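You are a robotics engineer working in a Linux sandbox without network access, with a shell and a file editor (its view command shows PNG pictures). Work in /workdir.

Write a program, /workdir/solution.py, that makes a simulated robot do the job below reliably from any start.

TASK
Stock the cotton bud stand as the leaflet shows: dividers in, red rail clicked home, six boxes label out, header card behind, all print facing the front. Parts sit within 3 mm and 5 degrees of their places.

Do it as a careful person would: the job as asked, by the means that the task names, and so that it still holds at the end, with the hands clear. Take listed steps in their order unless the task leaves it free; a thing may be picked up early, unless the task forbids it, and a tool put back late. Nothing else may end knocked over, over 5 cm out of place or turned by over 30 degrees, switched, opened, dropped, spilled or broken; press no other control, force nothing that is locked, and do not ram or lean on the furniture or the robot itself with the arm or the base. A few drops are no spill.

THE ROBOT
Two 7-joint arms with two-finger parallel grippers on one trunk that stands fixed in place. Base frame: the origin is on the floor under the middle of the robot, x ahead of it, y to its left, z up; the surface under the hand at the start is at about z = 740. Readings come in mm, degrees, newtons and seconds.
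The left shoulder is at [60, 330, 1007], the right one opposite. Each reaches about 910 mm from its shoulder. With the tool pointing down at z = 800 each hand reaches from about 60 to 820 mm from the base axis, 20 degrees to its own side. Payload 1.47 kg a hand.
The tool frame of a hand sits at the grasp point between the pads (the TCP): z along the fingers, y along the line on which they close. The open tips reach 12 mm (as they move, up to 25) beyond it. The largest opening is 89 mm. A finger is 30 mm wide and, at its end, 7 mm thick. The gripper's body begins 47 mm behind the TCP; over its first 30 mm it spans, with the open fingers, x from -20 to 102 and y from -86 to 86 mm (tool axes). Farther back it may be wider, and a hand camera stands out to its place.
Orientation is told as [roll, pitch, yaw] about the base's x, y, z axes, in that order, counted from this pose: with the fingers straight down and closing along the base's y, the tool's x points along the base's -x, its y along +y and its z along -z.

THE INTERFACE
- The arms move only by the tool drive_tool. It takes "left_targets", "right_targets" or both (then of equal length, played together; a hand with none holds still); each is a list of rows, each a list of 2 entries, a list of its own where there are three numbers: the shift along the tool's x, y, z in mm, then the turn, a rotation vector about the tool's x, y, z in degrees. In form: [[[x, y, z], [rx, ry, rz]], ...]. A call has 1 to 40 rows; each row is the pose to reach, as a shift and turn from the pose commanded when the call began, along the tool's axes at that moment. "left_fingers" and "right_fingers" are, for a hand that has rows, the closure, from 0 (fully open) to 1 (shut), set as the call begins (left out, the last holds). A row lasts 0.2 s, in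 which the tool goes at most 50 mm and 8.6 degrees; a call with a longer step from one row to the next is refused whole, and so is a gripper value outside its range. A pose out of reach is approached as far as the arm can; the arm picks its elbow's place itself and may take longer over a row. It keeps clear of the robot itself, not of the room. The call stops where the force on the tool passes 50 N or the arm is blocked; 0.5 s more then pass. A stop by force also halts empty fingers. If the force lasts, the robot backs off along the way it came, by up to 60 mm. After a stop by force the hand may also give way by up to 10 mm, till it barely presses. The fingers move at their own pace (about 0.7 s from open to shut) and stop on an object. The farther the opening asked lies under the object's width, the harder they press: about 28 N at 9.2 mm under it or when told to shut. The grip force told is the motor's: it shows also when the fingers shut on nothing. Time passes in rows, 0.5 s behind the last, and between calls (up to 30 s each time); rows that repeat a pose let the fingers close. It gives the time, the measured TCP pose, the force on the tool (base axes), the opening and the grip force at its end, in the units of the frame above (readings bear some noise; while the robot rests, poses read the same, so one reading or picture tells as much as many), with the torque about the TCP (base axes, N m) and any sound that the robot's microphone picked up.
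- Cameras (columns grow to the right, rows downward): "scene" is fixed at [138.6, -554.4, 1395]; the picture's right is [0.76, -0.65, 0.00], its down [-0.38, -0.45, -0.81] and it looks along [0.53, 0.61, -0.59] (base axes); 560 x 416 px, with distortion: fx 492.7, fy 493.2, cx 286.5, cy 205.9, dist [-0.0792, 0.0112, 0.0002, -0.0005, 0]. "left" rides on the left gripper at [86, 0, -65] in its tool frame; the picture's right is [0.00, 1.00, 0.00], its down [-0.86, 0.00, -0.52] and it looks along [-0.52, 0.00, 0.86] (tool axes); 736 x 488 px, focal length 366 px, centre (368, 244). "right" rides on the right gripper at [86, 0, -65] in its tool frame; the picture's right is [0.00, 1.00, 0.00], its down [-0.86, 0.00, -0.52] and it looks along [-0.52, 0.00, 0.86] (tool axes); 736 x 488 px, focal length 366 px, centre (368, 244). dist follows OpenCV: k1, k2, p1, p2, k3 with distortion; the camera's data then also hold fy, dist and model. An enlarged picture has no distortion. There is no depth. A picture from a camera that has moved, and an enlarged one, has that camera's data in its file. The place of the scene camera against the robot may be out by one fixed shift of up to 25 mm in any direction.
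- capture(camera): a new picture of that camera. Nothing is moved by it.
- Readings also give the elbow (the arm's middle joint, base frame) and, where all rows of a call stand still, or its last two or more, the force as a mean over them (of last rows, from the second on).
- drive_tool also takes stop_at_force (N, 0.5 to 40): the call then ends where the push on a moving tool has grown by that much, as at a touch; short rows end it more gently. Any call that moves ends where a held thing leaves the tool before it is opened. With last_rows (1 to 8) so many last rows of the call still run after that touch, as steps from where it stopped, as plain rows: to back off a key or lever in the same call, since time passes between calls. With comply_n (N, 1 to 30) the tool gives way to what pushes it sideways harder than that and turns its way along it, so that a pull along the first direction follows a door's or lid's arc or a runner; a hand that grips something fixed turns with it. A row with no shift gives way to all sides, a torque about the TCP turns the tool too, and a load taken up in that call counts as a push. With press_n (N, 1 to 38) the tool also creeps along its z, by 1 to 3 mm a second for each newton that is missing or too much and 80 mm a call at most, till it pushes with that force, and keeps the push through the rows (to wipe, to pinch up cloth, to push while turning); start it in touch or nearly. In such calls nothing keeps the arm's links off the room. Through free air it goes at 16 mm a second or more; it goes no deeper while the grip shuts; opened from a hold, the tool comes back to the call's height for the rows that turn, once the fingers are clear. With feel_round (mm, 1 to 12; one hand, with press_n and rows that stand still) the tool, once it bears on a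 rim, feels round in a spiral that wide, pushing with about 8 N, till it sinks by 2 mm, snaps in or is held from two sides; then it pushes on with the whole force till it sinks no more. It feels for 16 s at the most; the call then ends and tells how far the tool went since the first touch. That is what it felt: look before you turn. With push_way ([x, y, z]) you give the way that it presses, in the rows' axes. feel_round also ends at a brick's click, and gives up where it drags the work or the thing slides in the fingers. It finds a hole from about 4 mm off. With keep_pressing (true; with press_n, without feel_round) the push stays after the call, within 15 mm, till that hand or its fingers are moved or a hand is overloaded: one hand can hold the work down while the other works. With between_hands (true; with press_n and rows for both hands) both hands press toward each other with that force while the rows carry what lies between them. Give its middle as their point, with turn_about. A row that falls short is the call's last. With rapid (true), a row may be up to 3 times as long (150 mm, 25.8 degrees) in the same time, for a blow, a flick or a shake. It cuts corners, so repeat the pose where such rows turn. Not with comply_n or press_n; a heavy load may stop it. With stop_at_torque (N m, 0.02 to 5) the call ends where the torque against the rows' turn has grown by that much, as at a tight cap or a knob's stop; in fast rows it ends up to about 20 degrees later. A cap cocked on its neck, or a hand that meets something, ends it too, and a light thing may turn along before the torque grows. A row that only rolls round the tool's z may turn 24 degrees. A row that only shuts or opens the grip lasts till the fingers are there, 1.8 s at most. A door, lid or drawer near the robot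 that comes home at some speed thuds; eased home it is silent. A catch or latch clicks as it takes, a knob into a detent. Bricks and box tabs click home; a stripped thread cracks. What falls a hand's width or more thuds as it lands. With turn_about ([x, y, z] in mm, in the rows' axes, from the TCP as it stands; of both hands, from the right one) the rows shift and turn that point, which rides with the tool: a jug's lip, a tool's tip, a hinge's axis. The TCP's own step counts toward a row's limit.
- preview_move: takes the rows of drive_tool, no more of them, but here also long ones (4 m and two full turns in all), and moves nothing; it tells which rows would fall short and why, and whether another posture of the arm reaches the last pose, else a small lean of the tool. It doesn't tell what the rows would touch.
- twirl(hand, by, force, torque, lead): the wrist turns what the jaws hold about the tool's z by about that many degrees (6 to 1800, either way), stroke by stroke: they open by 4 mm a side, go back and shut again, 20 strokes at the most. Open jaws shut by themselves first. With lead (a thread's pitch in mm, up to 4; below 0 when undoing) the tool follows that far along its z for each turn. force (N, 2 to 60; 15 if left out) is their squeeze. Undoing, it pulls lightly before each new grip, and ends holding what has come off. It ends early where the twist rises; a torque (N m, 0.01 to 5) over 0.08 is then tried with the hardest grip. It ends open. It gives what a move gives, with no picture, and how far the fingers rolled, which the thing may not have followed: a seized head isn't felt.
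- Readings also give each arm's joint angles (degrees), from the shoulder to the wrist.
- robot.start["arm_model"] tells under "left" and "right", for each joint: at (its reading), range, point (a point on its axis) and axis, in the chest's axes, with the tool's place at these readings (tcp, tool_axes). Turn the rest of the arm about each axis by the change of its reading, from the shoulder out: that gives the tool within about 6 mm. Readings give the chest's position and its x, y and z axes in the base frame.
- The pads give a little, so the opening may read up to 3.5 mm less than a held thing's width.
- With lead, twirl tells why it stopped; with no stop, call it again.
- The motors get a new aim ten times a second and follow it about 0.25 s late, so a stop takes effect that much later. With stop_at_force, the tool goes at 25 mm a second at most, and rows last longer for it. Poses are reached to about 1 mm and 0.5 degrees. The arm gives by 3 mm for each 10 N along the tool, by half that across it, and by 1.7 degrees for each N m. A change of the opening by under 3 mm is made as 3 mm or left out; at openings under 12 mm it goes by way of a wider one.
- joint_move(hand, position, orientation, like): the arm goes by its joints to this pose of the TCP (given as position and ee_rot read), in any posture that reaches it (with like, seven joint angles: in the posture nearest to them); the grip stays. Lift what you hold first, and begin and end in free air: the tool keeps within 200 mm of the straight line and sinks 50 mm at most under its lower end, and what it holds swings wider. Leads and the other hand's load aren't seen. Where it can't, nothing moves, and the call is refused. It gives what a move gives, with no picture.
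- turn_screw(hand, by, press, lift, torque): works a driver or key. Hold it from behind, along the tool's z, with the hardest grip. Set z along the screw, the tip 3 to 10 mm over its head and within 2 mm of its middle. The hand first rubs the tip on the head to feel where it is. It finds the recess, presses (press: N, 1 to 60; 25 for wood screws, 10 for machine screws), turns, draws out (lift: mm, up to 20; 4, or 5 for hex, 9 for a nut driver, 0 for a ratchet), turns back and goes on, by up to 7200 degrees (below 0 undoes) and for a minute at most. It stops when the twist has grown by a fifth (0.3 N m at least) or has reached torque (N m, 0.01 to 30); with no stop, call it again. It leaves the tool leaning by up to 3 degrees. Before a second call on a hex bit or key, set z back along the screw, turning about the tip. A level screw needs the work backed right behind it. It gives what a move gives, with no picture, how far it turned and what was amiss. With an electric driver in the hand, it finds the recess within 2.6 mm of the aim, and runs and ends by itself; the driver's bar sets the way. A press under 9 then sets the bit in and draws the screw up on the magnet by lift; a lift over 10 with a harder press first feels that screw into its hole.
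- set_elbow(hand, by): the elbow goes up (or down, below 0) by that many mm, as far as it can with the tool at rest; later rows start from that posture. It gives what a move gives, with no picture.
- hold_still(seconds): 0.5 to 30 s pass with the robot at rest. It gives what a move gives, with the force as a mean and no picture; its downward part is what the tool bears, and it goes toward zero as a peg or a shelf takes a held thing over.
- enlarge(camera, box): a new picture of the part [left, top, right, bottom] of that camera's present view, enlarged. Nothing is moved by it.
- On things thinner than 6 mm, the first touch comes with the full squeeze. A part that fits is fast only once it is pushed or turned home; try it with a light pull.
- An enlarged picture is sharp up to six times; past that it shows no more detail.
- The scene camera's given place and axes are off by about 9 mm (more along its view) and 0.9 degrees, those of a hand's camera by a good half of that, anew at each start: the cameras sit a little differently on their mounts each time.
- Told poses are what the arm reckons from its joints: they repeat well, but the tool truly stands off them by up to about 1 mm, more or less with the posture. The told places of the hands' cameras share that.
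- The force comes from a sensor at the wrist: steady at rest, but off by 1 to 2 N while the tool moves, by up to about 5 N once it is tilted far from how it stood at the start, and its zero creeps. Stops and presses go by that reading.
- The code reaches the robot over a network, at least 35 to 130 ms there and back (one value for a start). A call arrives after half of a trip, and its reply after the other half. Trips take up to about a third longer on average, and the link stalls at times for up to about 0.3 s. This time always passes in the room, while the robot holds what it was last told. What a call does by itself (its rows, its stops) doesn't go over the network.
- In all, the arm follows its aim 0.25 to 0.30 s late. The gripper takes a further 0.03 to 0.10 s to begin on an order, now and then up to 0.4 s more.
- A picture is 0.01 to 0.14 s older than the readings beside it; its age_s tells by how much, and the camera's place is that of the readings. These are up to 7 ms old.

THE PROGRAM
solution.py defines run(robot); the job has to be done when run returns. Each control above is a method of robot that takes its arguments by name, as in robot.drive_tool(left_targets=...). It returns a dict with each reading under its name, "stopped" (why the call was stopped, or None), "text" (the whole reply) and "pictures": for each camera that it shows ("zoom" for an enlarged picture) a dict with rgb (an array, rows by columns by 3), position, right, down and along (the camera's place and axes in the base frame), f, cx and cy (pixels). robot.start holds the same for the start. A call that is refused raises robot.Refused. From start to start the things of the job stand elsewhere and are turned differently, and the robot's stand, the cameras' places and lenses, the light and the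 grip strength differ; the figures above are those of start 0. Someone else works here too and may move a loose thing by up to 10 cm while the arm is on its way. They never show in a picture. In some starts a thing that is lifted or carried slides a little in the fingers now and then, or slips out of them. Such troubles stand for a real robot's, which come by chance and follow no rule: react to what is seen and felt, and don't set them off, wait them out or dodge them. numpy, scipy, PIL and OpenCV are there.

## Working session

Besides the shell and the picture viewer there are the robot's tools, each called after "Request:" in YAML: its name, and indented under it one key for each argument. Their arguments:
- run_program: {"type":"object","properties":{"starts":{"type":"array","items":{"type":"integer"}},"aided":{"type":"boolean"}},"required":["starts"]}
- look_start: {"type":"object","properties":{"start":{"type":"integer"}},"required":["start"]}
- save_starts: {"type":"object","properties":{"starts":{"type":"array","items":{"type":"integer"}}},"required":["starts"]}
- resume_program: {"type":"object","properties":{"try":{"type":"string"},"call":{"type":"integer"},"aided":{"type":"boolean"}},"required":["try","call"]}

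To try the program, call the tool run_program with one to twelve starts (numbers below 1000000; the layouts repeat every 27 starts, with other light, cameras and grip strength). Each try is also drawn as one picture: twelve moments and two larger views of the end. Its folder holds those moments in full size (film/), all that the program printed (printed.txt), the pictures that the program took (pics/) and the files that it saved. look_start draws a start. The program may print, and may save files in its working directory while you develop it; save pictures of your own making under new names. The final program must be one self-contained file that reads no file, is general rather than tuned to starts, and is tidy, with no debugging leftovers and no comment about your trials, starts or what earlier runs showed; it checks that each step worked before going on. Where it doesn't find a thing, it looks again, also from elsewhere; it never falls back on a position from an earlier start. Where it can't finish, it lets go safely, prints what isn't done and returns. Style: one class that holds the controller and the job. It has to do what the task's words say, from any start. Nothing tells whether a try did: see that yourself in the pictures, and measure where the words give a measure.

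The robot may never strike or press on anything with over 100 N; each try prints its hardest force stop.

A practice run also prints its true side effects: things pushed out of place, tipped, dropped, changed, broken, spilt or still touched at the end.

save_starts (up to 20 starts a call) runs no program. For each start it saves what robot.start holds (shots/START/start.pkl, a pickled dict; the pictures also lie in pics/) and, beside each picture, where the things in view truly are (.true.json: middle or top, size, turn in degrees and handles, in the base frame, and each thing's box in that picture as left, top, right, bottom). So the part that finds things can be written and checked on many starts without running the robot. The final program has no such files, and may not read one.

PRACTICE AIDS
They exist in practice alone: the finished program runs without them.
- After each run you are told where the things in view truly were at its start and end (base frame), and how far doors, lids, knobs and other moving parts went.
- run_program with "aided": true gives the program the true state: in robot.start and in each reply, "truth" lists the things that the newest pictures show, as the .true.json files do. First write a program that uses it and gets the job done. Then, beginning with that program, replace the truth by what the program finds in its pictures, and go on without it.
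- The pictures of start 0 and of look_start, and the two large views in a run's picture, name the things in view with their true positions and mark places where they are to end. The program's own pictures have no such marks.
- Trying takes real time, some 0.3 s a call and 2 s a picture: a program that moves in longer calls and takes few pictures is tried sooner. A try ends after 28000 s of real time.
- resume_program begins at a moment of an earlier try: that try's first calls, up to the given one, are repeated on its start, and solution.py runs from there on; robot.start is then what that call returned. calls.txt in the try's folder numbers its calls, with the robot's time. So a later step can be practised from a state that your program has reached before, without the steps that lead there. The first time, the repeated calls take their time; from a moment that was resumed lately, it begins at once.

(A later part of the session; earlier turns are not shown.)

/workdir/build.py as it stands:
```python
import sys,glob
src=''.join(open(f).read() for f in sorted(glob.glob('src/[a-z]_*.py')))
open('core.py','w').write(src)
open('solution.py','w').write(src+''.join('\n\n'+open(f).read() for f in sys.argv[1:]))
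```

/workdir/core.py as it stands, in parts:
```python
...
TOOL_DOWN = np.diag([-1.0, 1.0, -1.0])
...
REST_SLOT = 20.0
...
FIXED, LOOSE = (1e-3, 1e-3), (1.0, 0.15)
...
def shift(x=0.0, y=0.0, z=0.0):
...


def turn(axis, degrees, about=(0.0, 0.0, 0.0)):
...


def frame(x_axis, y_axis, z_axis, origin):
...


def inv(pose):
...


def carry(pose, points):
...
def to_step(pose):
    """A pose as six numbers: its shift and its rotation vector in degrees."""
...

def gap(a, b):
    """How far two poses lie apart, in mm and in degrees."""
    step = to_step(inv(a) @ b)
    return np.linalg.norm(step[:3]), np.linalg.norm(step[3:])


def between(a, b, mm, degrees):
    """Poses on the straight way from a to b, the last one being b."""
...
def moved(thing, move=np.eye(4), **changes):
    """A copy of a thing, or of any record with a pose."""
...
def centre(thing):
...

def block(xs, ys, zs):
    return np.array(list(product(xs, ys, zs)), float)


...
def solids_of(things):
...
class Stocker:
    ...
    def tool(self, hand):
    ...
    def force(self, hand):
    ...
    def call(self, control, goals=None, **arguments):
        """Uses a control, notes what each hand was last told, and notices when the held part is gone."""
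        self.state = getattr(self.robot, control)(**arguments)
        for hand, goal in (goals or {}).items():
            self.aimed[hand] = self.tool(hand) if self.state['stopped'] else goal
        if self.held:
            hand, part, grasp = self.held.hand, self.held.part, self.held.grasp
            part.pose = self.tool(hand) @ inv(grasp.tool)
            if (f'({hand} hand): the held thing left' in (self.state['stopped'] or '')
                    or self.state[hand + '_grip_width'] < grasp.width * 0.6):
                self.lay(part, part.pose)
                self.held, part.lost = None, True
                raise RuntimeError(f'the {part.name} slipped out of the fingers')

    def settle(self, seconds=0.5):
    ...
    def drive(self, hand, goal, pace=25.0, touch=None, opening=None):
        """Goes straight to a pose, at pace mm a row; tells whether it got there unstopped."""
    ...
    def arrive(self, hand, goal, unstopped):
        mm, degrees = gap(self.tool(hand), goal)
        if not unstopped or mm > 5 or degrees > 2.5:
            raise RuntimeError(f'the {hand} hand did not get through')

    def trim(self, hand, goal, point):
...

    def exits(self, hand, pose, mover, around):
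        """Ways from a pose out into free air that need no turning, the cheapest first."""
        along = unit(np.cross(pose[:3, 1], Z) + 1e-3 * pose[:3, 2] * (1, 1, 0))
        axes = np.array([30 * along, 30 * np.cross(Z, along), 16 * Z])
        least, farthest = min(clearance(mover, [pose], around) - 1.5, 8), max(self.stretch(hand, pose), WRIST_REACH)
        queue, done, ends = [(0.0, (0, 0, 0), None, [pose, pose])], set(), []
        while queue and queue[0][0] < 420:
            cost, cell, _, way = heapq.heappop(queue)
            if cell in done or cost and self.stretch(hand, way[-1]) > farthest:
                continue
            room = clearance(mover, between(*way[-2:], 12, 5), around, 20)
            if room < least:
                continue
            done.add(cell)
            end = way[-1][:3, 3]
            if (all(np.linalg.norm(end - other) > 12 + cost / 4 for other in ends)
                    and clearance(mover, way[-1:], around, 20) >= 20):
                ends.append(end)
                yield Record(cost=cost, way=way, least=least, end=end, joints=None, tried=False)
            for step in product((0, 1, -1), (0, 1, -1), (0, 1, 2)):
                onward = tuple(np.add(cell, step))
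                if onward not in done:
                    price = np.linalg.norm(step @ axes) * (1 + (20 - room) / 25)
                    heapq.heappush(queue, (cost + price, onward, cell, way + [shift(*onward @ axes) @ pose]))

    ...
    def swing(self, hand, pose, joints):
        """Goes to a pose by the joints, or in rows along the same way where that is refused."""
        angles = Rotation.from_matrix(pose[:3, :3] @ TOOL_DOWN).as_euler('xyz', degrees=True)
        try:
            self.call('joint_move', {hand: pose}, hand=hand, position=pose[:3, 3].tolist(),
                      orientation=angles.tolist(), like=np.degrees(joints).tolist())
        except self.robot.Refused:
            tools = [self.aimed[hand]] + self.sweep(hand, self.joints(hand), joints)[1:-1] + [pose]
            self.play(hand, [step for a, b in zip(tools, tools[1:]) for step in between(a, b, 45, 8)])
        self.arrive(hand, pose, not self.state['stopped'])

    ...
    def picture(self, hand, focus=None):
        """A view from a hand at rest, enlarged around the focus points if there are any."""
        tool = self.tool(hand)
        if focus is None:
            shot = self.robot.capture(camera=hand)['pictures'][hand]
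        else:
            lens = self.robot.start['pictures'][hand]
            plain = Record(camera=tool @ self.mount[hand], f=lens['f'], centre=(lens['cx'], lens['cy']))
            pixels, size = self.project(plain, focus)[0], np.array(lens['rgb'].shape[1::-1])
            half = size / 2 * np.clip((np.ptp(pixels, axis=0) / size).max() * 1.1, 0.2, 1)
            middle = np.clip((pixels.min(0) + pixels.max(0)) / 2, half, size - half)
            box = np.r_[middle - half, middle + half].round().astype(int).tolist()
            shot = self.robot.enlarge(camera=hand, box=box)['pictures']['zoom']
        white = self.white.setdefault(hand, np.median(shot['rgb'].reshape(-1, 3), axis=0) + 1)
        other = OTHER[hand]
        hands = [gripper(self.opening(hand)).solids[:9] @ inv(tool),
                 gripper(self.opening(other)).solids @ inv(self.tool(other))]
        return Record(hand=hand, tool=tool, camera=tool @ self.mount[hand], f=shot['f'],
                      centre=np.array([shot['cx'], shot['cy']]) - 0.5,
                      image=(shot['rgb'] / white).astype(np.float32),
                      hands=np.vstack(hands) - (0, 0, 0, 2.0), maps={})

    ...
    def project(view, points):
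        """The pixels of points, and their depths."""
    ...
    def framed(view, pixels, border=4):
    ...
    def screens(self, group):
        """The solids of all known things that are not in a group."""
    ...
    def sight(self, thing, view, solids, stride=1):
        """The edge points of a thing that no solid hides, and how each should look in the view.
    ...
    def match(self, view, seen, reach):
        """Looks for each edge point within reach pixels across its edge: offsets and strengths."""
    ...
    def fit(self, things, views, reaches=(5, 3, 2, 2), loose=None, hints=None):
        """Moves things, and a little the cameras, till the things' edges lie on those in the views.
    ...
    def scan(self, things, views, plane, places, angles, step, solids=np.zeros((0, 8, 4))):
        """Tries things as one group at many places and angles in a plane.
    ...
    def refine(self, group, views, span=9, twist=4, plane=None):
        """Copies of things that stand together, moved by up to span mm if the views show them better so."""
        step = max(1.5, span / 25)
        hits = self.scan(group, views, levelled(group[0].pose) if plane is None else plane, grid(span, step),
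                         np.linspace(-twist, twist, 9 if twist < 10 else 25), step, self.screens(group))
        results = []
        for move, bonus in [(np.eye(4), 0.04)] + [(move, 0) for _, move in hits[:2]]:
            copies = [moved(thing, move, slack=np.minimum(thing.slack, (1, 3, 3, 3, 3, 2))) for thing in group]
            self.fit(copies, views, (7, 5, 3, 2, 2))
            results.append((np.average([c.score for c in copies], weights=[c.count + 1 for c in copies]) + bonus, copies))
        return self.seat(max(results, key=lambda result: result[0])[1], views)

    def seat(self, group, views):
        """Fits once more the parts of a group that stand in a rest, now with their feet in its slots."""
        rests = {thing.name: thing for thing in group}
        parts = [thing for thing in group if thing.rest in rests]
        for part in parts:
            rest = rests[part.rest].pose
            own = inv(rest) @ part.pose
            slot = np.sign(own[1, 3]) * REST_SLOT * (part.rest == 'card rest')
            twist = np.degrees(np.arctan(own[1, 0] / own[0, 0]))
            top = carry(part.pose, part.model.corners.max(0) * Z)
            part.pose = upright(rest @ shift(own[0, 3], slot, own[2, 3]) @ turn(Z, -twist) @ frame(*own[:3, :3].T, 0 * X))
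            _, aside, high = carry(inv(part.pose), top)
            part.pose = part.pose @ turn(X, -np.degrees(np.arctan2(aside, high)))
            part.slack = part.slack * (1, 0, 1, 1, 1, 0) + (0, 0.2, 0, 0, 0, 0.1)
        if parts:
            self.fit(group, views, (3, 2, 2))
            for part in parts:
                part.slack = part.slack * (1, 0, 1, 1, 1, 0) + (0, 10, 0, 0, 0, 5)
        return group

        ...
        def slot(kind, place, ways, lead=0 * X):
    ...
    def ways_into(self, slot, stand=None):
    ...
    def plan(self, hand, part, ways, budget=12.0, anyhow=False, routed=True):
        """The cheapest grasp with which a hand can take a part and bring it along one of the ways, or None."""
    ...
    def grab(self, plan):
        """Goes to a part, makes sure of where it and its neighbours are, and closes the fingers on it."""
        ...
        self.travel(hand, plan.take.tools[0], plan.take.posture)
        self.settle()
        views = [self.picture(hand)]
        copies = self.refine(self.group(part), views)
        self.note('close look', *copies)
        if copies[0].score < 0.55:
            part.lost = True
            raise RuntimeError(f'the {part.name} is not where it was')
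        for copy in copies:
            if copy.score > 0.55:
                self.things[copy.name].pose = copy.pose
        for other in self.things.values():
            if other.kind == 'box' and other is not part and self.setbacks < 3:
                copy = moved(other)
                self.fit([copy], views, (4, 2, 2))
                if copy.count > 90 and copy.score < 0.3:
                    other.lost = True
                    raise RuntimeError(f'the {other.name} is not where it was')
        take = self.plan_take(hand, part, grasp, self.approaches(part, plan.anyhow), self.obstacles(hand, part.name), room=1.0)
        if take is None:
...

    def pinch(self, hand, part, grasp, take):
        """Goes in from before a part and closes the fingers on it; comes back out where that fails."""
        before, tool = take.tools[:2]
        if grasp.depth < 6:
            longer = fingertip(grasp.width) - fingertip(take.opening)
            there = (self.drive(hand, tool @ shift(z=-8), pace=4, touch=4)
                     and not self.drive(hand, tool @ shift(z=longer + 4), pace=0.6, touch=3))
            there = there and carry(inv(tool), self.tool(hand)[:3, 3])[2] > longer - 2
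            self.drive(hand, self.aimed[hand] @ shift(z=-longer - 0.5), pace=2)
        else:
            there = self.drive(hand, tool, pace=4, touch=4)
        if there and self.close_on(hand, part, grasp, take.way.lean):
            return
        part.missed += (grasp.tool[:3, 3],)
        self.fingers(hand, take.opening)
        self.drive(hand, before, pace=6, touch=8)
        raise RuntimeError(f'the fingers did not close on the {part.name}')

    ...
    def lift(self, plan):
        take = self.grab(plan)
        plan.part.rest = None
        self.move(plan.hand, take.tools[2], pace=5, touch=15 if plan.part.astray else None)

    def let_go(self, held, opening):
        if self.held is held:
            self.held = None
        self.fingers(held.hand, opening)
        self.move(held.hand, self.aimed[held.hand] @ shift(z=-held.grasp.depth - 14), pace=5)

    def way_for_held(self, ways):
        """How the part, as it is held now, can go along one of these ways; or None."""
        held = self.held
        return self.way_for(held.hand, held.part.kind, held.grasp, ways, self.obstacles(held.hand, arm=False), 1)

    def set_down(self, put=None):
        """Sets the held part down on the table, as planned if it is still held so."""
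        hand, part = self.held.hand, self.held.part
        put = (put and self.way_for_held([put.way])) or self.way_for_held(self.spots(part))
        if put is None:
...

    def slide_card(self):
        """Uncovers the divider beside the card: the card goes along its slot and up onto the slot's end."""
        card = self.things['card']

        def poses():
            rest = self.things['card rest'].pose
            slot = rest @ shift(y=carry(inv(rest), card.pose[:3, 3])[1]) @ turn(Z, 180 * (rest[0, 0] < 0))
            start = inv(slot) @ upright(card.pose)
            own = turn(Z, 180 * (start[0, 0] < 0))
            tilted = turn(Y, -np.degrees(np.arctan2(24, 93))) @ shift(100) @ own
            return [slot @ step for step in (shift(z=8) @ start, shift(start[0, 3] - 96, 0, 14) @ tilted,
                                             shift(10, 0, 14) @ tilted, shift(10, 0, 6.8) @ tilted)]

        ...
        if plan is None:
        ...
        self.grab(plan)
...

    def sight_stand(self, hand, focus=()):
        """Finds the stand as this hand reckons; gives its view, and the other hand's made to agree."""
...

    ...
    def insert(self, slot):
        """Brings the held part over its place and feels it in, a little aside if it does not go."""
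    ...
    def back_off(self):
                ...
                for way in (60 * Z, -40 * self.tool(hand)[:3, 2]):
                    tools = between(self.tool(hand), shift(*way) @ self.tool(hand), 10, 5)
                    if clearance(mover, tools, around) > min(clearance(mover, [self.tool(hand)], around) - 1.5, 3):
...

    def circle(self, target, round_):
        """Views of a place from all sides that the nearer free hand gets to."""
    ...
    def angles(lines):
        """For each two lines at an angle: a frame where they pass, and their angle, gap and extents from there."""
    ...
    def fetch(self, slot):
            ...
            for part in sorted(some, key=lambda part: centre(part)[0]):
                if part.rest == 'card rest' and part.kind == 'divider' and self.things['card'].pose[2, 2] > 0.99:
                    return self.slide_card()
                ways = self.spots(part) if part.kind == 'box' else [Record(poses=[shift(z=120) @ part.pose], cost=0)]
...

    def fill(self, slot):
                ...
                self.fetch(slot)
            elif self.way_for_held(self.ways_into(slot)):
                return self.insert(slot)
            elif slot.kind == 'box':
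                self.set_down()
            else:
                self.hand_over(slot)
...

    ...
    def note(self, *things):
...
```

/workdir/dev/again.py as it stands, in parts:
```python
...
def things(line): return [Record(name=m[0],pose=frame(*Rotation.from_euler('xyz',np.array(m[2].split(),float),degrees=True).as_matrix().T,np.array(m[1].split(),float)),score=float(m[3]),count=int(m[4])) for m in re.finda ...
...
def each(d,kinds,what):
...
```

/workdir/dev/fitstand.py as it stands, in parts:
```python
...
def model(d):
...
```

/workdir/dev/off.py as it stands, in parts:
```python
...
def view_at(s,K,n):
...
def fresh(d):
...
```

View /workdir/o.png

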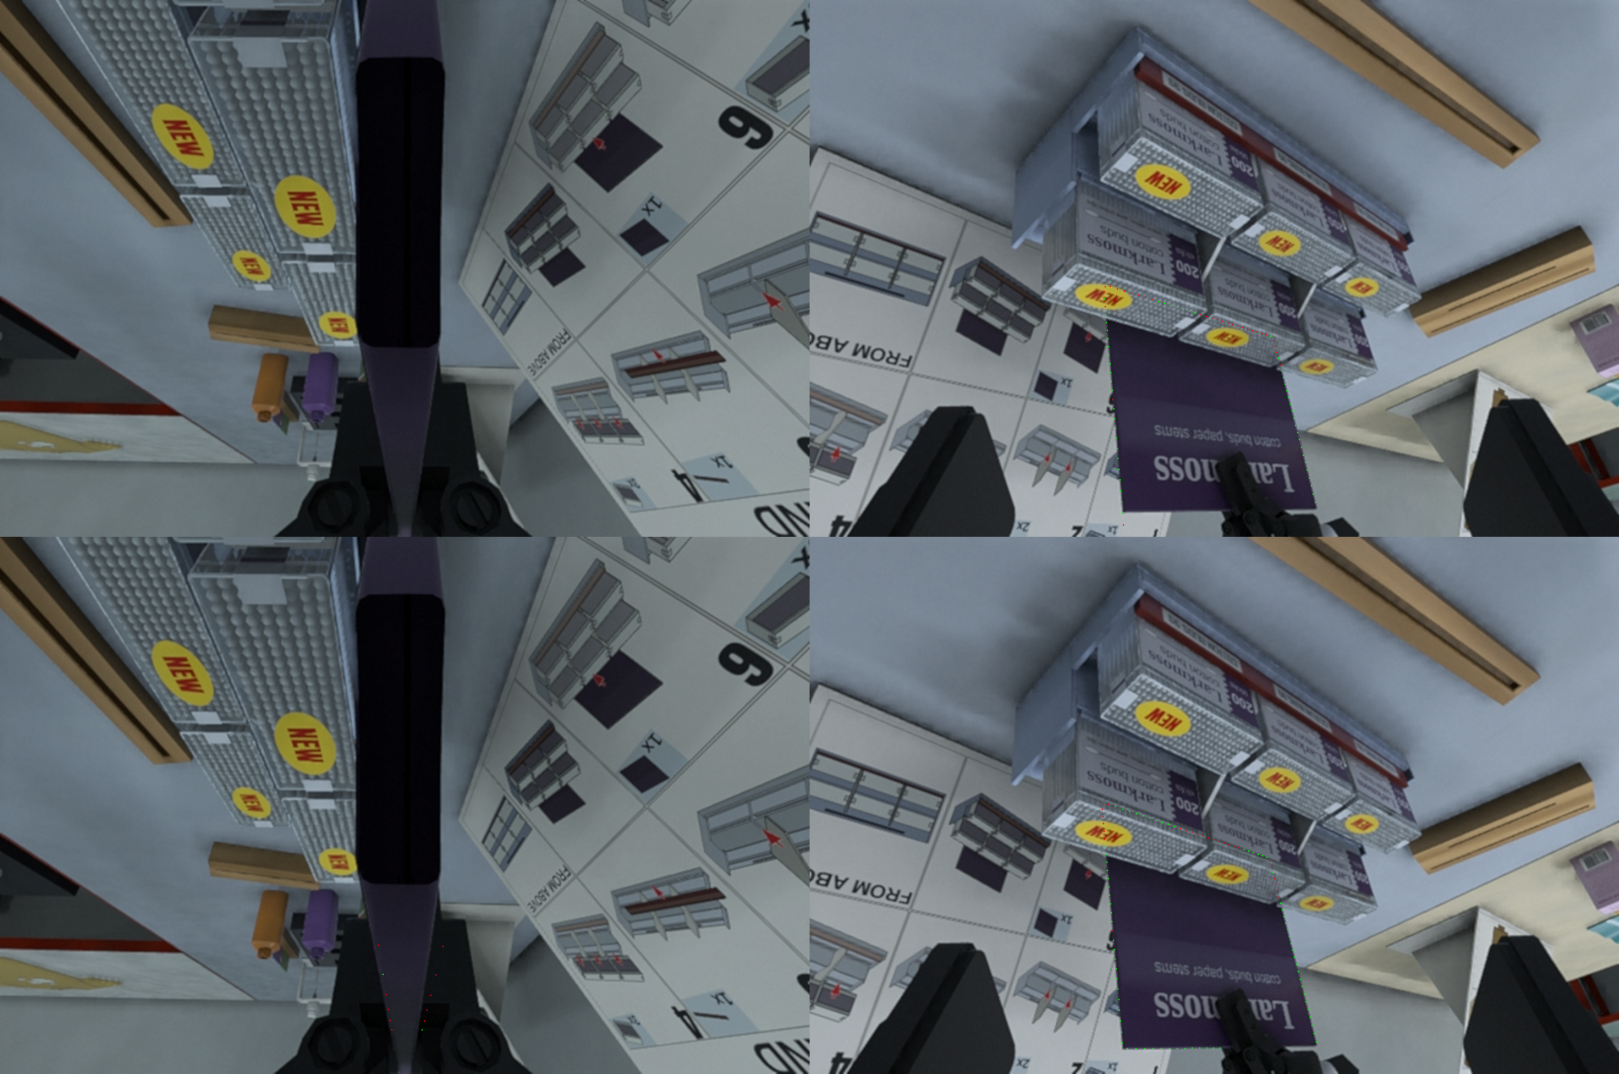

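```bash
cd /workdir && export OMP_NUM_THREADS=1 OPENBLAS_NUM_THREADS=1 && rm -rf old/src_034 && cp -r src old/src_034 && cat > /tmp/ed.py <<'E'
from dev.sub import *
# 2: aimed
sub('g',"""            self.aimed[hand] = self.tool(hand)
            mover, around""","""            mover, around""")
sub('g',"""                    tools = between(self.tool(hand), shift(*way) @ self.tool(hand), 10, 5)""",
"""                    tools = between(self.aimed[hand], shift(*way) @ self.tool(hand), 10, 5)""")
sub('b',"""            self.aimed[hand] = self.tool(hand) if self.state['stopped'] else goal
""","""            mm, degrees = gap(self.tool(hand), goal)
            short = (mm > 3 or degrees > 2) and np.linalg.norm(self.force(hand)) < 4
            self.aimed[hand] = self.tool(hand) if short or self.state['stopped'] else goal
""")
# 6: gimbal lock
sub('b',"""        angles = Rotation.from_matrix(pose[:3, :3] @ TOOL_DOWN).as_euler('xyz', degrees=True)
        try:
            self.call('joint_move', {hand: pose}, hand=hand, position=pose[:3, 3].tolist(),
                      orientation=angles.tolist(), like=np.degrees(joints).tolist())
""","""        try:
            self.call('joint_move', {hand: pose}, hand=hand, position=pose[:3, 3].tolist(),
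                      orientation=roll_pitch_yaw(pose).tolist(), like=np.degrees(joints).tolist())
""")
sub('a',"""def gap(a, b):""","""def roll_pitch_yaw(tool):
    turned = tool[:3, :3] @ TOOL_DOWN
    yaw = np.degrees(np.arctan2(turned[1, 0], turned[0, 0]))
    rest = turn(Z, -yaw)[:3, :3] @ turned
    return np.r_[np.degrees(np.arctan2([-rest[1, 2], -rest[2, 0]], [rest[1, 1], rest[0, 0]])), yaw]


def gap(a, b):""")
# 5: zoom and merit
sub('c',".max() * 1.1, 0.2, 1)",".max() * 1.2, 0.2, 1)")
sub('d',"""            results.append((np.average([c.score for c in copies], weights=[c.count + 1 for c in copies]) + bonus, copies))
""","""            results.append((sum(copy.count * (copy.score + bonus - 0.5) for copy in copies), copies))
""")
# 3: lengthwise
sub('d',"""    def seat(self, group, views):
        \"\"\"Fits once more the parts of a group that stand in a rest, now with their feet in its slots.\"\"\"
""","""    def lengthwise(self, group, views):
        \"\"\"A rail's long edges fit anywhere along it; moves it and its rest to where their ends fit too.\"\"\"
        places, copies = np.outer(np.arange(-130, 131, 2), (1, 0)), []
        for thing in group:
            solids = np.vstack([self.screens(group), solids_of(other for other in group if other is not thing)])
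            copies.append(moved(thing, self.scan([thing], views, thing.pose, places, [0], 2, solids)[0][1]))
        self.fit(copies, views, (3, 2, 2))
        return copies if merit(copies) > merit(group, 0.02) else group

    def seat(self, group, views):
        \"\"\"Fits once more the parts of a group that stand in a rest, now with their feet in its slots.\"\"\"
        group = self.lengthwise(group, views) if 'rail' in group[0].kind else group
""")
sub('d',"""            results.append((sum(copy.count * (copy.score + bonus - 0.5) for copy in copies), copies))
""","""            results.append((merit(copies, bonus), copies))
""")
sub('a',"""def block(xs, ys, zs):""","""def merit(fitted, bonus=0.0):
    \"\"\"How many more edge points of fitted things were found than missed; a bonus adds to their scores.\"\"\"
    return sum(2 * thing.count * (thing.score + bonus - 0.5) for thing in fitted)


def block(xs, ys, zs):""")
# 4: grab
sub('f',"""        for copy in copies:
            if copy.score > 0.55:
                self.things[copy.name].pose = copy.pose
""","""        off = gap(part.pose, copies[0].pose)[0]
        self.believe(copies, part)
        if off > 30:
            raise RuntimeError(f'the {part.name} has moved')
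""")
sub('f',"""    def pinch(self, hand""","""    def believe(self, copies, part):
        \"\"\"Takes over what a look at a part has shown; of the parts beside it, only a clear change.\"\"\"
        for copy in copies:
            thing = self.things[copy.name]
            beside = thing.rest and thing is not part
            if copy.score > 0.55 and (not beside or np.linalg.norm(centre(copy) - centre(thing)) > 5):
                thing.pose = copy.pose

    def pinch(self, hand""")
# 1: slide_card
between('f',"        self.grab(plan)\n        card.slack","    def sight_stand","""        self.grab(plan)
        *steps, last = poses()
        rise = 0
        for pose, pace in zip(steps, (3, 3, 5)):
            while not self.drive('left', shift(z=rise) @ pose @ plan.grasp.tool, pace, touch=4) and rise < 12:
                self.drive('left', shift(z=4) @ self.aimed['left'], pace=2)
                rise += 4
        self.drive('left', last @ plan.grasp.tool, pace=1.5, touch=3)
        self.let_go(self.held, 18)
        card.pose, card.slack = last, card.slack + (0, 0, 1.5, 0, 2, 0)
        self.settle()
        views = [self.picture('left'), self.picture('right', carry(last, card.model.corners))]
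        seen, = self.refine([card], views[1:], 24, 8, last @ turn(X, 90))
        self.note('slid', seen, to_step(inv(last) @ seen.pose))
        if seen.score > 0.55 and gap(seen.pose, last)[0] > 5:
            card.pose = seen.pose
        self.believe(self.refine(self.group(card), views[:1], 4, 2), card)

""")
sub('h',"""                if part.rest == 'card rest' and part.kind == 'divider' and self.things['card'].pose[2, 2] > 0.99:
""","""                if part.rest == 'card rest' and part.kind == 'divider' and self.card_in_rest():
""")
sub('f',"""    def slide_card(self):""","""    def card_in_rest(self):
        own = carry(inv(self.things['card rest'].pose), centre(self.things['card']))
        return abs(own[0]) < 65 and abs(own[1] - REST_SLOT) < 10 and own[2] > 90

    def slide_card(self):""")
sub('h',"""            elif self.way_for_held(self.ways_into(slot)):
                return self.insert(slot)
            elif slot.kind == 'box':
                self.set_down()
""","""            elif self.held.part.kind == slot.kind and self.way_for_held(self.ways_into(slot)):
                return self.insert(slot)
            elif self.held.part.kind != slot.kind or slot.kind == 'box':
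                self.set_down()
""")
E
python /tmp/ed.py 2>&1 || PYTHONPATH=. python /tmp/ed.py; python build.py; python - <<'E'
from core import *
for i in range(2000):
    R=Rotation.random().as_matrix() if i else Rotation.from_euler('xyz',[20,90,40],degrees=True).as_matrix()
    p=frame(*(R@TOOL_DOWN).T,0*X);a=roll_pitch_yaw(p)
    assert np.allclose(Rotation.from_euler('xyz',a,degrees=True).as_matrix(),R,atol=1e-6),(i,a)
print('ok')
E
```

```text
ok
```

```bash
cd /workdir && export OMP_NUM_THREADS=1 OPENBLAS_NUM_THREADS=1 && diff -r old/src_034 src | grep -c '^>' ; ls -d runs/034* | tr '\n' ' '; nproc; (ls -d runs/034* | xargs -P 4 -I{} sh -c 'python -m dev.again rail,card close,measured,check {} > /tmp/ag_$(basename {}).txt 2>&1'); cat /tmp/ag_034*.txt | awk '{print}' | cut -c5-140
```

```text
62
runs/034_start54 runs/034_start58 runs/034_start60 runs/034_start61 runs/034_start62 runs/034_start63 runs/034_start64 runs/034_start68 runs/034_start71 runs/034_start72 runs/034_start73 runs/034_start74 1
start54 91 close card 0.90/64 -> 0.90/64 [-0.  0. -0. -0.  0.  0.]
start54 107 measured card 0.89/143 -> 0.89/143 [ 0.1 -0.   0.  -0.  -0.   0. ]
start54 112 measured card 0.86/142 -> 0.86/142 [-0.   0.   0.1 -0.   0.   0.1]
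start54 124 measured card 0.90/142 -> 0.90/142 [ 0.  0. -0.  0.  0.  0.]
start54 136 measured card 0.89/143 -> 0.89/143 [-0. -0. -0.  0. -0.  0.]
start54 148 measured card 0.90/142 -> 0.90/142 [ 0.  0. -0.  0.  0. -0.]
start54 160 measured card 0.89/142 -> 0.90/142 [ 0.  0.  0.  0.  0. -0.]
start54 172 measured card 0.90/142 -> 0.90/142 [-0.1  0.  -0.  -0.  -0.  -0. ]
start54 187 measured card 0.90/142 -> 0.90/142 [ 0.  0. -0.  0.  0.  0.]
start54 192 measured card 0.90/143 -> 0.90/143 [ 0.  0. -0.  0.  0.  0.]
start54 204 measured card 0.91/142 -> 0.91/142 [-0.   0.  -0.1  0.   0.   0. ]
start54 216 measured card 0.88/142 -> 0.88/142 [-0. -0.  0. -0. -0.  0.]
start54 228 measured card 0.86/142 -> 0.86/142 [ 0.  0. -0.  0. -0.  0.]
start54 240 measured card 0.88/142 -> 0.88/142 [ 0.1 -0.  -0.1  0.   0.   0. ]
start54 252 measured card 0.85/142 -> 0.85/142 [-0.1  0.   0.1 -0.   0.   0.1]
start54 268 measured card 0.94/141 -> 0.94/141 [ 0.  0. -0.  0. -0.  0.]
start54 273 measured card 0.88/145 -> 0.88/145 [ 0.  0. -0.  0.  0.  0.]
start54 285 measured card 0.87/144 -> 0.87/144 [ 0.  0.  0.  0. -0. -0.]
start54 297 measured card 0.89/144 -> 0.89/144 [ 0.  0. -0.  0.  0. -0.]
start54 309 measured card 0.87/146 -> 0.87/146 [ 0.  0. -0.  0.  0.  0.]
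start54 321 measured card 0.87/144 -> 0.88/144 [ 0.  0.  0.  0. -0.  0.]
start54 333 measured card 0.89/146 -> 0.89/146 [ 0.  0.  0. -0.  0.  0.]
start54 348 measured card 0.84/142 -> 0.84/142 [ 0. -0. -0.  0.  0.  0.]
start54 353 measured card 0.92/145 -> 0.92/145 [-0. -0. -0.  0. -0.  0.]
start54 365 measured card 0.85/145 -> 0.85/145 [ 0.  0. -0.  0. -0. -0.]
start54 377 measured card 0.89/145 -> 0.89/145 [ 0.1 -0.  -0.   0.   0.  -0. ]
start54 387 measured card 0.86/145 -> 0.86/145 [ 0.  -0.   0.1 -0.  -0.   0. ]
start54 399 measured card 0.88/147 -> 0.88/147 [ 0. -0. -0.  0.  0. -0.]
start54 408 measured card 0.89/146 -> 0.89/146 [ 0.  -0.   0.1 -0.   0.   0. ]
start54 424 measured card 0.91/141 -> 0.92/141 [-0. -0. -0.  0. -0.  0.]
start54 429 measured card 0.88/145 -> 0.87/145 [ 0.1 -0.  -0.1  0.   0.   0. ]
start54 441 measured card 0.89/145 -> 0.89/145 [ 0.   0.  -0.   0.  -0.1 -0. ]
start54 453 measured card 0.93/145 -> 0.93/145 [-0. -0.  0. -0. -0.  0.]
start54 465 measured card 0.86/146 -> 0.86/146 [ 0.1 -0.  -0.   0.  -0.  -0. ]
start54 474 measured card 0.88/145 -> 0.88/145 [ 0.  0.  0.  0.  0. -0.]
start54 486 measured card 0.93/145 -> 0.93/145 [ 0.  0. -0.  0.  0.  0.]
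start54 501 measured card 0.92/141 -> 0.92/141 [-0.  0.  0.  0.  0.  0.]
start54 506 measured card 0.89/145 -> 0.89/145 [ 0.  0.  0.  0. -0.  0.]
start54 518 measured card 0.89/145 -> 0.88/145 [ 0.  0. -0.  0.  0.  0.]
start54 530 measured card 0.89/145 -> 0.89/145 [ 0.  -0.  -0.1  0.  -0.   0. ]
start54 542 measured card 0.92/147 -> 0.92/147 [-0.   0.   0.  -0.  -0.   0.1]
start54 554 measured card 0.91/145 -> 0.91/145 [-0.  0.  0. -0.  0.  0.]
start54 566 measured card 0.90/146 -> 0.90/146 [-0. -0.  0. -0.  0.  0.]
start58 88 close card 0.88/92 -> 0.88/92 [ 0.  0. -0. -0.  0. -0.]
start58 142 close rail 0.94/76 -> 0.94/75 [-0.   0.   0.3  0.  -0.   0. ]
start58 152 measured rail 0.82/120 -> 0.86/120 [-0.1 -0.  -0.1 -0.   0.1  0. ]
start58 158 measured rail 0.93/117 -> 0.94/116 [-0.2 -0.   0.1 -0.1  0.1  0.1]
start58 177 check rail 0.88/132 -> 0.89/132 [-0.1 -0.   0.3 -0.  -0.  -0. ]
start58 371 close card 0.77/87 -> 0.77/87 [ 0.  0. -0. -0. -0.  0.]
start58 381 measured card 0.93/146 -> 0.93/146 [-0.  -0.  -0.1  0.  -0.  -0. ]
start58 386 measured card 0.88/105 -> 0.88/105 [ 0.1 -0.  -0.  -0.  -0.   0.1]
start58 398 measured card 0.90/104 -> 0.90/104 [-0. -0. -0. -0.  0.  0.]
start58 415 check card 0.82/144 -> 0.82/144 [-0.1 -0.   0.1 -0.   0.  -0. ]
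start60 88 close card 0.55/53 -> 0.55/53 [-0.1 -0.  -0.  -0.   0.   0. ]
start60 138 close rail 0.94/85 -> 0.94/83 [ 0.  -0.   0.2 -0.  -0.  -0. ]
start60 148 measured rail 0.79/133 -> 0.76/134 [ 0.5 -0.   0.   0.  -0.1  0. ]
start60 154 measured rail 0.77/132 -> 0.79/132 [ 0.4 -0.1  0.2 -0.2  0.1  0. ]
start60 171 check rail 0.76/138 -> 0.78/138 [-0.  -0.   0.1  0.   0.1 -0. ]
start60 384 close card 0.86/78 -> 0.86/78 [ 0.1  0.   0.  -0.  -0.   0. ]
start60 394 measured card 0.86/156 -> 0.85/156 [-0.  0.  0.  0. -0.  0.]
start60 399 measured card 0.77/114 -> 0.81/113 [ 0.4  0.   0.1  0.  -0.1 -0. ]
start60 414 check card 0.83/116 -> 0.82/116 [ 0.1 -0.  -0.2  0.   0.   0. ]
start61 90 close card 0.85/82 -> 0.85/82 [ 0. -0.  0.  0. -0.  0.]
start61 143 close rail 0.94/76 -> 0.94/76 [ 0.   0.   0.3 -0.  -0.   0. ]
start61 153 measured rail 0.80/122 -> 0.84/124 [ 0.6 -0.1  0.2 -0.1 -0.1 -0.1]
start61 159 measured rail 0.85/121 -> 0.86/121 [ 0.5 -0.1  0.2 -0.1 -0.  -0. ]
start61 175 check rail 0.86/129 -> 0.87/129 [ 0.  -0.   0.3  0.   0.1  0. ]
start61 402 close card 0.90/78 -> 0.90/78 [-0.1  0.  -0.  -0.  -0.   0. ]
start61 412 measured card 0.86/109 -> 0.86/109 [ 0. -0.  0. -0.  0.  0.]
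start61 417 measured card 0.85/41 -> 0.80/65 [  0.   -0.2 -18.7  -0.   -0.1   0.1]
start61 424 measured card 0.84/107 -> 0.85/106 [ 0.  -0.1  0.1 -0.   0.  -0. ]
start61 428 measured card 0.86/107 -> 0.86/107 [ 0. -0.  0. -0. -0.  0.]
start61 433 measured card 0.78/64 -> 0.77/64 [ 0.  0. -0.  0. -0.  0.]
start61 448 check card 0.85/114 -> 0.85/114 [ 0.  -0.1 -0.   0.  -0.   0. ]
start62 88 close card 0.75/54 -> 0.75/54 [-0. -0.  0.  0.  0.  0.]
start62 139 close rail 0.94/85 -> 0.94/85 [-9.  -0.   0.3 -0.   0.1  0.1]
start62 149 measured rail 0.88/137 -> 0.90/137 [ 0.2 -0.1 -0.2 -0.  -0.   0. ]
start62 155 measured rail 0.86/135 -> 0.89/136 [ 0.4 -0.1 -0.2 -0.1 -0.1  0. ]
start62 168 check rail 0.88/137 -> 0.89/135 [-0.1 -0.   0.2 -0.   0.1 -0. ]
start62 370 close card 0.92/86 -> 0.92/86 [-0.1 -0.  -0.  -0.  -0.   0. ]
start62 380 measured card 0.95/148 -> 0.95/148 [ 0. -0. -0. -0. -0.  0.]
start62 385 measured card 0.81/104 -> 0.81/104 [-0.  0.  0.  0.  0.  0.]
start62 396 check card 0.87/148 -> 0.87/148 [ 0.  -0.  -0.1 -0.  -0.  -0. ]
start63 90 close card 0.74/69 -> 0.74/69 [-0.  0. -0. -0.  0.  0.]
start63 146 close rail 0.94/76 -> 0.94/76 [-0.   0.   0.2  0.1 -0.  -0.1]
start63 156 measured rail 0.86/108 -> 0.87/108 [-0.5  0.   0.1 -0.   0.1 -0. ]
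start63 162 measured rail 0.87/112 -> 0.85/112 [-0.3 -0.   0.  -0.1  0.2  0.1]
start63 179 check rail 0.82/131 -> 0.85/131 [-0.2 -0.1  0.3 -0.   0.  -0. ]
start63 484 close card 0.92/90 -> 0.92/90 [-0.  0.  0. -0. -0.  0.]
start63 494 measured card 0.91/128 -> 0.92/128 [-0.1 -0.  -0.1  0.   0.   0. ]
start63 499 measured card 0.80/88 -> 0.80/88 [-0.  0. -0. -0. -0.  0.]
start63 514 check card 0.74/107 -> 0.74/107 [ 0.   0.1  0.2  0.  -0.  -0. ]
start64 89 close card 0.82/60 -> 0.82/60 [-0. -0.  0. -0. -0. -0.]
start64 142 close rail 0.47/73 -> 0.91/75 [ 3.   0.1 -0.3 -1.2  0.   0. ]
start64 175 close rail 0.47/73 -> 0.87/74 [-50.6  -0.    0.5   0.    0.    0.1]
start64 209 close rail 0.49/76 -> 0.90/77 [-28.8   0.    0.2   0.    0.    0.1]
start64 242 close rail 0.67/73 -> 0.73/76 [-44.2  -0.1  -0.4  -0.2  -0.1   0. ]
start64 252 measured rail 0.94/188 -> 0.93/192 [-0.2 -0.4  0.6 -0.2  0.1  0.2]
start64 258 measured rail 0.93/185 -> 0.93/186 [-0.2 -0.4  0.4 -0.1  0.1  0.1]
start64 275 check rail 0.94/169 -> 0.95/169 [ 0.   0.  -0.4 -0.  -0.   0.1]
start64 515 close card 0.95/89 -> 0.95/89 [ 0.   0.  -0.   0.1 -0.   0. ]
start64 525 measured card 0.93/147 -> 0.93/147 [ 0. -0. -0. -0.  0.  0.]
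start64 530 measured card 0.92/103 -> 0.93/103 [ 0.  0. -0. -0. -0. -0.]
start64 541 check card 0.75/120 -> 0.74/120 [ 0.  -1.2  0.1 -0.3 -0.  -0. ]
start68 88 close card 0.83/65 -> 0.83/65 [ 0.  0.  0.  0. -0.  0.]
start68 139 close rail 0.94/82 -> 0.94/82 [ 0.   0.   0.3 -0.1 -0.  -0. ]
start68 149 measured rail 0.74/139 -> 0.79/140 [ 0.6 -0.2 -0.5 -0.2 -0.3 -0. ]
start68 155 measured rail 0.87/141 -> 0.80/138 [ 1.  -0.1  0.3 -0.3 -0.3 -0.2]
start68 172 check rail 0.84/134 -> 0.86/134 [ 0.   0.  -0.   0.   0.1 -0. ]
start68 380 close card 0.72/94 -> 0.72/94 [ 0.   0.1  0.   0.  -0.   0. ]
start68 390 measured card 0.94/152 -> 0.94/152 [-0. -0.  0.  0.  0.  0.]
start68 395 measured card 0.89/108 -> 0.89/108 [ 0.  0. -0. -0. -0. -0.]
start68 407 measured card 0.90/109 -> 0.90/109 [ 0.  0.  0.  0. -0. -0.]
start68 424 measured card 0.90/109 -> 0.89/109 [ 0.  -0.  -0.1 -0.  -0.   0. ]
start68 443 check card 0.80/118 -> 0.80/118 [ 0.  0. -0.  0.  0. -0.]
start71 87 close card 0.82/52 -> 0.82/52 [ 0.  0.  0. -0.  0. -0.]
start71 138 close rail 0.94/72 -> 0.94/72 [ 0.  -0.   0.1  0.   0.   0. ]
start71 148 measured rail 0.83/121 -> 0.83/121 [ 0.3 -0.  -0.1 -0.1 -0.1  0. ]
start71 154 measured rail 0.90/119 -> 0.90/119 [ 0.2 -0.1 -0.  -0.1  0.   0. ]
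start71 171 check rail 0.88/125 -> 0.88/125 [-0.2  0.1  0.1  0.   0.1 -0. ]
start71 396 close card 0.91/83 -> 0.91/83 [-0.  0.  0. -0.  0.  0.]
start71 406 measured card 0.90/120 -> 0.91/120 [ 0. -0. -0. -0. -0. -0.]
start71 411 measured card 0.81/79 -> 0.81/79 [ 0.  -0.  -0.   0.  -0.1 -0.1]
start71 426 check card 0.64/105 -> 0.64/105 [ 0.  -0.   0.1  0.  -0.   0. ]
start71 454 check card 0.91/60 -> 0.91/60 [-0.  0.  0.  0. -0. -0.]
start72 88 close card 0.84/63 -> 0.84/63 [ 0.  0.  0. -0. -0. -0.]
start72 142 close rail 0.94/79 -> 0.94/79 [-0.   0.   0.2  0.  -0.   0. ]
start72 152 measured rail 0.92/123 -> 0.94/123 [-0.1 -0.  -0.1 -0.1  0.1  0. ]
start72 158 measured rail 0.86/127 -> 0.93/127 [-0.1 -0.  -0.1 -0.   0.   0.1]
start72 175 check rail 0.82/131 -> 0.88/131 [-0.1 -0.2 -0.1 -0.3  0.1 -0.1]
start72 398 close card 0.93/89 -> 0.93/89 [ 0.   0.   0.   0.1 -0.   0. ]
start72 408 measured card 0.93/145 -> 0.93/145 [-0.   0.  -0.1  0.   0.  -0. ]
start72 413 measured card 0.89/103 -> 0.89/103 [ 0.  0. -0. -0.  0.  0.]
start72 428 check card 0.66/117 -> 0.66/117 [-0.   0.1  0.2  0.1  0.1 -0. ]
start73 87 close card 0.65/52 -> 0.65/52 [ 0. -0. -0. -0.  0.  0.]
start73 138 close rail 0.93/69 -> 0.93/69 [-0.  -0.   0.3  0.   0.   0. ]
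start73 148 measured rail 0.83/119 -> 0.85/119 [ 0.3 -0.1 -0.1 -0.1 -0.1 -0.1]
start73 154 measured rail 0.87/117 -> 0.84/117 [ 0.2 -0.1  0.1 -0.1 -0.   0. ]
start73 171 check rail 0.85/124 -> 0.85/124 [-0.  -0.  -0.1 -0.   0.1  0. ]
start73 372 close card 0.94/84 -> 0.94/84 [-0. -0. -0.  0.  0.  0.]
start73 382 measured card 0.91/145 -> 0.92/145 [ 0. -0. -0.  0. -0.  0.]
start73 387 measured card 0.91/101 -> 0.91/101 [ 0.  -0.   0.1 -0.  -0.  -0. ]
start73 399 measured card 0.87/101 -> 0.87/101 [-0. -0. -0. -0.  0. -0.]
start73 411 measured card 0.92/101 -> 0.92/101 [-0.  0.  0.  0.  0. -0.]
start73 428 check card 0.83/115 -> 0.83/116 [ 0.  -0.  -0.2 -0.   0.  -0. ]
start74 87 close card 0.75/54 -> 0.75/54 [-0.  0.  0. -0. -0.  0.]
start74 120 measured card 0.95/147 -> 0.94/147 [ 0.1 -0.1 -0.1  0.   0.  -0. ]
start74 125 measured card 0.90/138 -> 0.90/138 [ 0. -0. -0. -0. -0.  0.]
start74 137 measured card 0.80/139 -> 0.80/139 [-0.  0. -0. -0.  0.  0.]
start74 149 measured card 0.84/138 -> 0.84/138 [ 0.  0.  0. -0.  0.  0.]
start74 161 measured card 0.88/140 -> 0.87/140 [ 0.1 -0.1 -0.   0.  -0.  -0. ]
start74 173 measured card 0.88/139 -> 0.88/139 [-0. -0.  0. -0. -0.  0.]
start74 185 measured card 0.90/139 -> 0.90/139 [ 0.  0.  0. -0. -0.  0.]
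start74 201 measured card 0.85/138 -> 0.85/138 [ 0.  0.  0.  0. -0. -0.]
start74 206 measured card 0.78/146 -> 0.78/146 [ 0.  -0.1  0.   0.  -0.  -0. ]
```

```bash
cd /workdir && export OMP_NUM_THREADS=1 OPENBLAS_NUM_THREADS=1 && cat > t.py <<'E'
from dev.again import *
def big(s,view,things,scale=1):
    im=rgb(s,view);im=(255*(im/255.)**.7).astype('u1')
    sol=np.vstack([solids_of(things),s.screens(things),view.hands])
    for t in things[:1]:
        seen=s.sight(t,view,sol);k=s.framed(view,seen.pixels)
        seen=Record(**{a:b[k] for a,b in vars(seen).items()});o,w=s.match(view,seen,2)
        for p,g in zip(seen.pixels,(np.abs(o)<np.maximum(1,.45*view.f/s.project(view,seen.points)[1]))&(w>.02)): cv2.circle(im,tuple(p.round().astype(int).tolist()),2,(0,255,0) if g else (0,0,255),-1)
    return im
ims=[]
for d,N,what in (('034_start60',88,'close'),('034_start73',87,'close'),('034_start71',426,'check'),('034_start72',428,'check')):
    for n,k,old,new,s in each(d,['card'],[what]):
        if n==N: break
    vars(s).pop('picture',None)
    s0,K=fresh(d)
    for m in ([N] if what=='close' else [N-1,N]):
        v=view_at(s,K,m);v=s.fit([moved(new,slack=np.full(6,1e-3))],[v],loose=[LOOSE])[0];ims.append(big(s,v,[new]))
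cv2.imwrite('o.png',np.vstack([np.hstack(ims[i:i+2]) for i in (0,2,4)]))
E
python t.py; grep -E "^4(2[0-9]|3[0-9]|5[0-9]) #" runs/034_start71/log.txt | cut -c1-220
```

```text
421 # stopped 0.71 [ 0.37  0.21  0.71  0.07 -0.04 -0.21]
426 # stand 14 [stand [659.8  -7.7 739.6] [ -0.    0.1 -89.4] s=0.83 n=2633] [-0.59  0.36 -0.42  0.06  0.13 -0.03]
426 # check [card [732.2  -7.2 774.2] [ -1.5   0.1 -89.6] s=0.64 n=105] [-0.23  1.07 -1.44 -1.48  0.11 -0.1 ] 0.0
426 # Traceback (most recent call last):
454 # stand 14 [stand [660.6  -8.4 739.8] [  0.1  -0.  -89.4] s=0.85 n=2956] [-0.94  1.56 -0.36  0.15  0.17 -0.06]
454 # check [box 5 [686.1  -8.2 806.5] [  0.1  -0.  -88.9] s=0.78 n=269] [0.14 0.71 0.65 0.04 0.1  0.46] 2.68
454 # check [box 2 [684.8 106.3 806.1] [  0.   -0.1 -89.2] s=0.81 n=259] [0.7  0.61 0.39 0.03 0.02 0.22] 2.05
454 # check [box 3 [ 687.4 -123.1  806.9] [  0.2  -0.1 -89.4] s=0.81 n=383] [-0.04  0.79  0.88  0.2  -0.01  0.06] 2.9
454 # check [box 4 [615.3  -9.3 758.7] [ -0.1  -0.3 -89.5] s=0.94 n=372] [ 0.39 -1.55  0.84 -0.09 -0.18 -0.13] 4.0
454 # check [box 6 [614.3 106.  758.6] [  0.1  -0.1 -89.4] s=0.95 n=390] [ 0.2  -1.35  0.92  0.1   0.01 -0.03] 4.0
454 # check [box 1 [ 616.6 -124.5  759.2] [ -0.5  -0.1 -89.5] s=0.90 n=390] [ 0.56 -1.42  1.13 -0.46 -0.01 -0.06] 4.0
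454 # check [card [731.5  -7.9 775.8] [ -1.6   0.1 -89.2] s=0.91 n=60] [ 0.24 -0.28 -0.09 -1.58  0.15  0.2 ] 0.0
```

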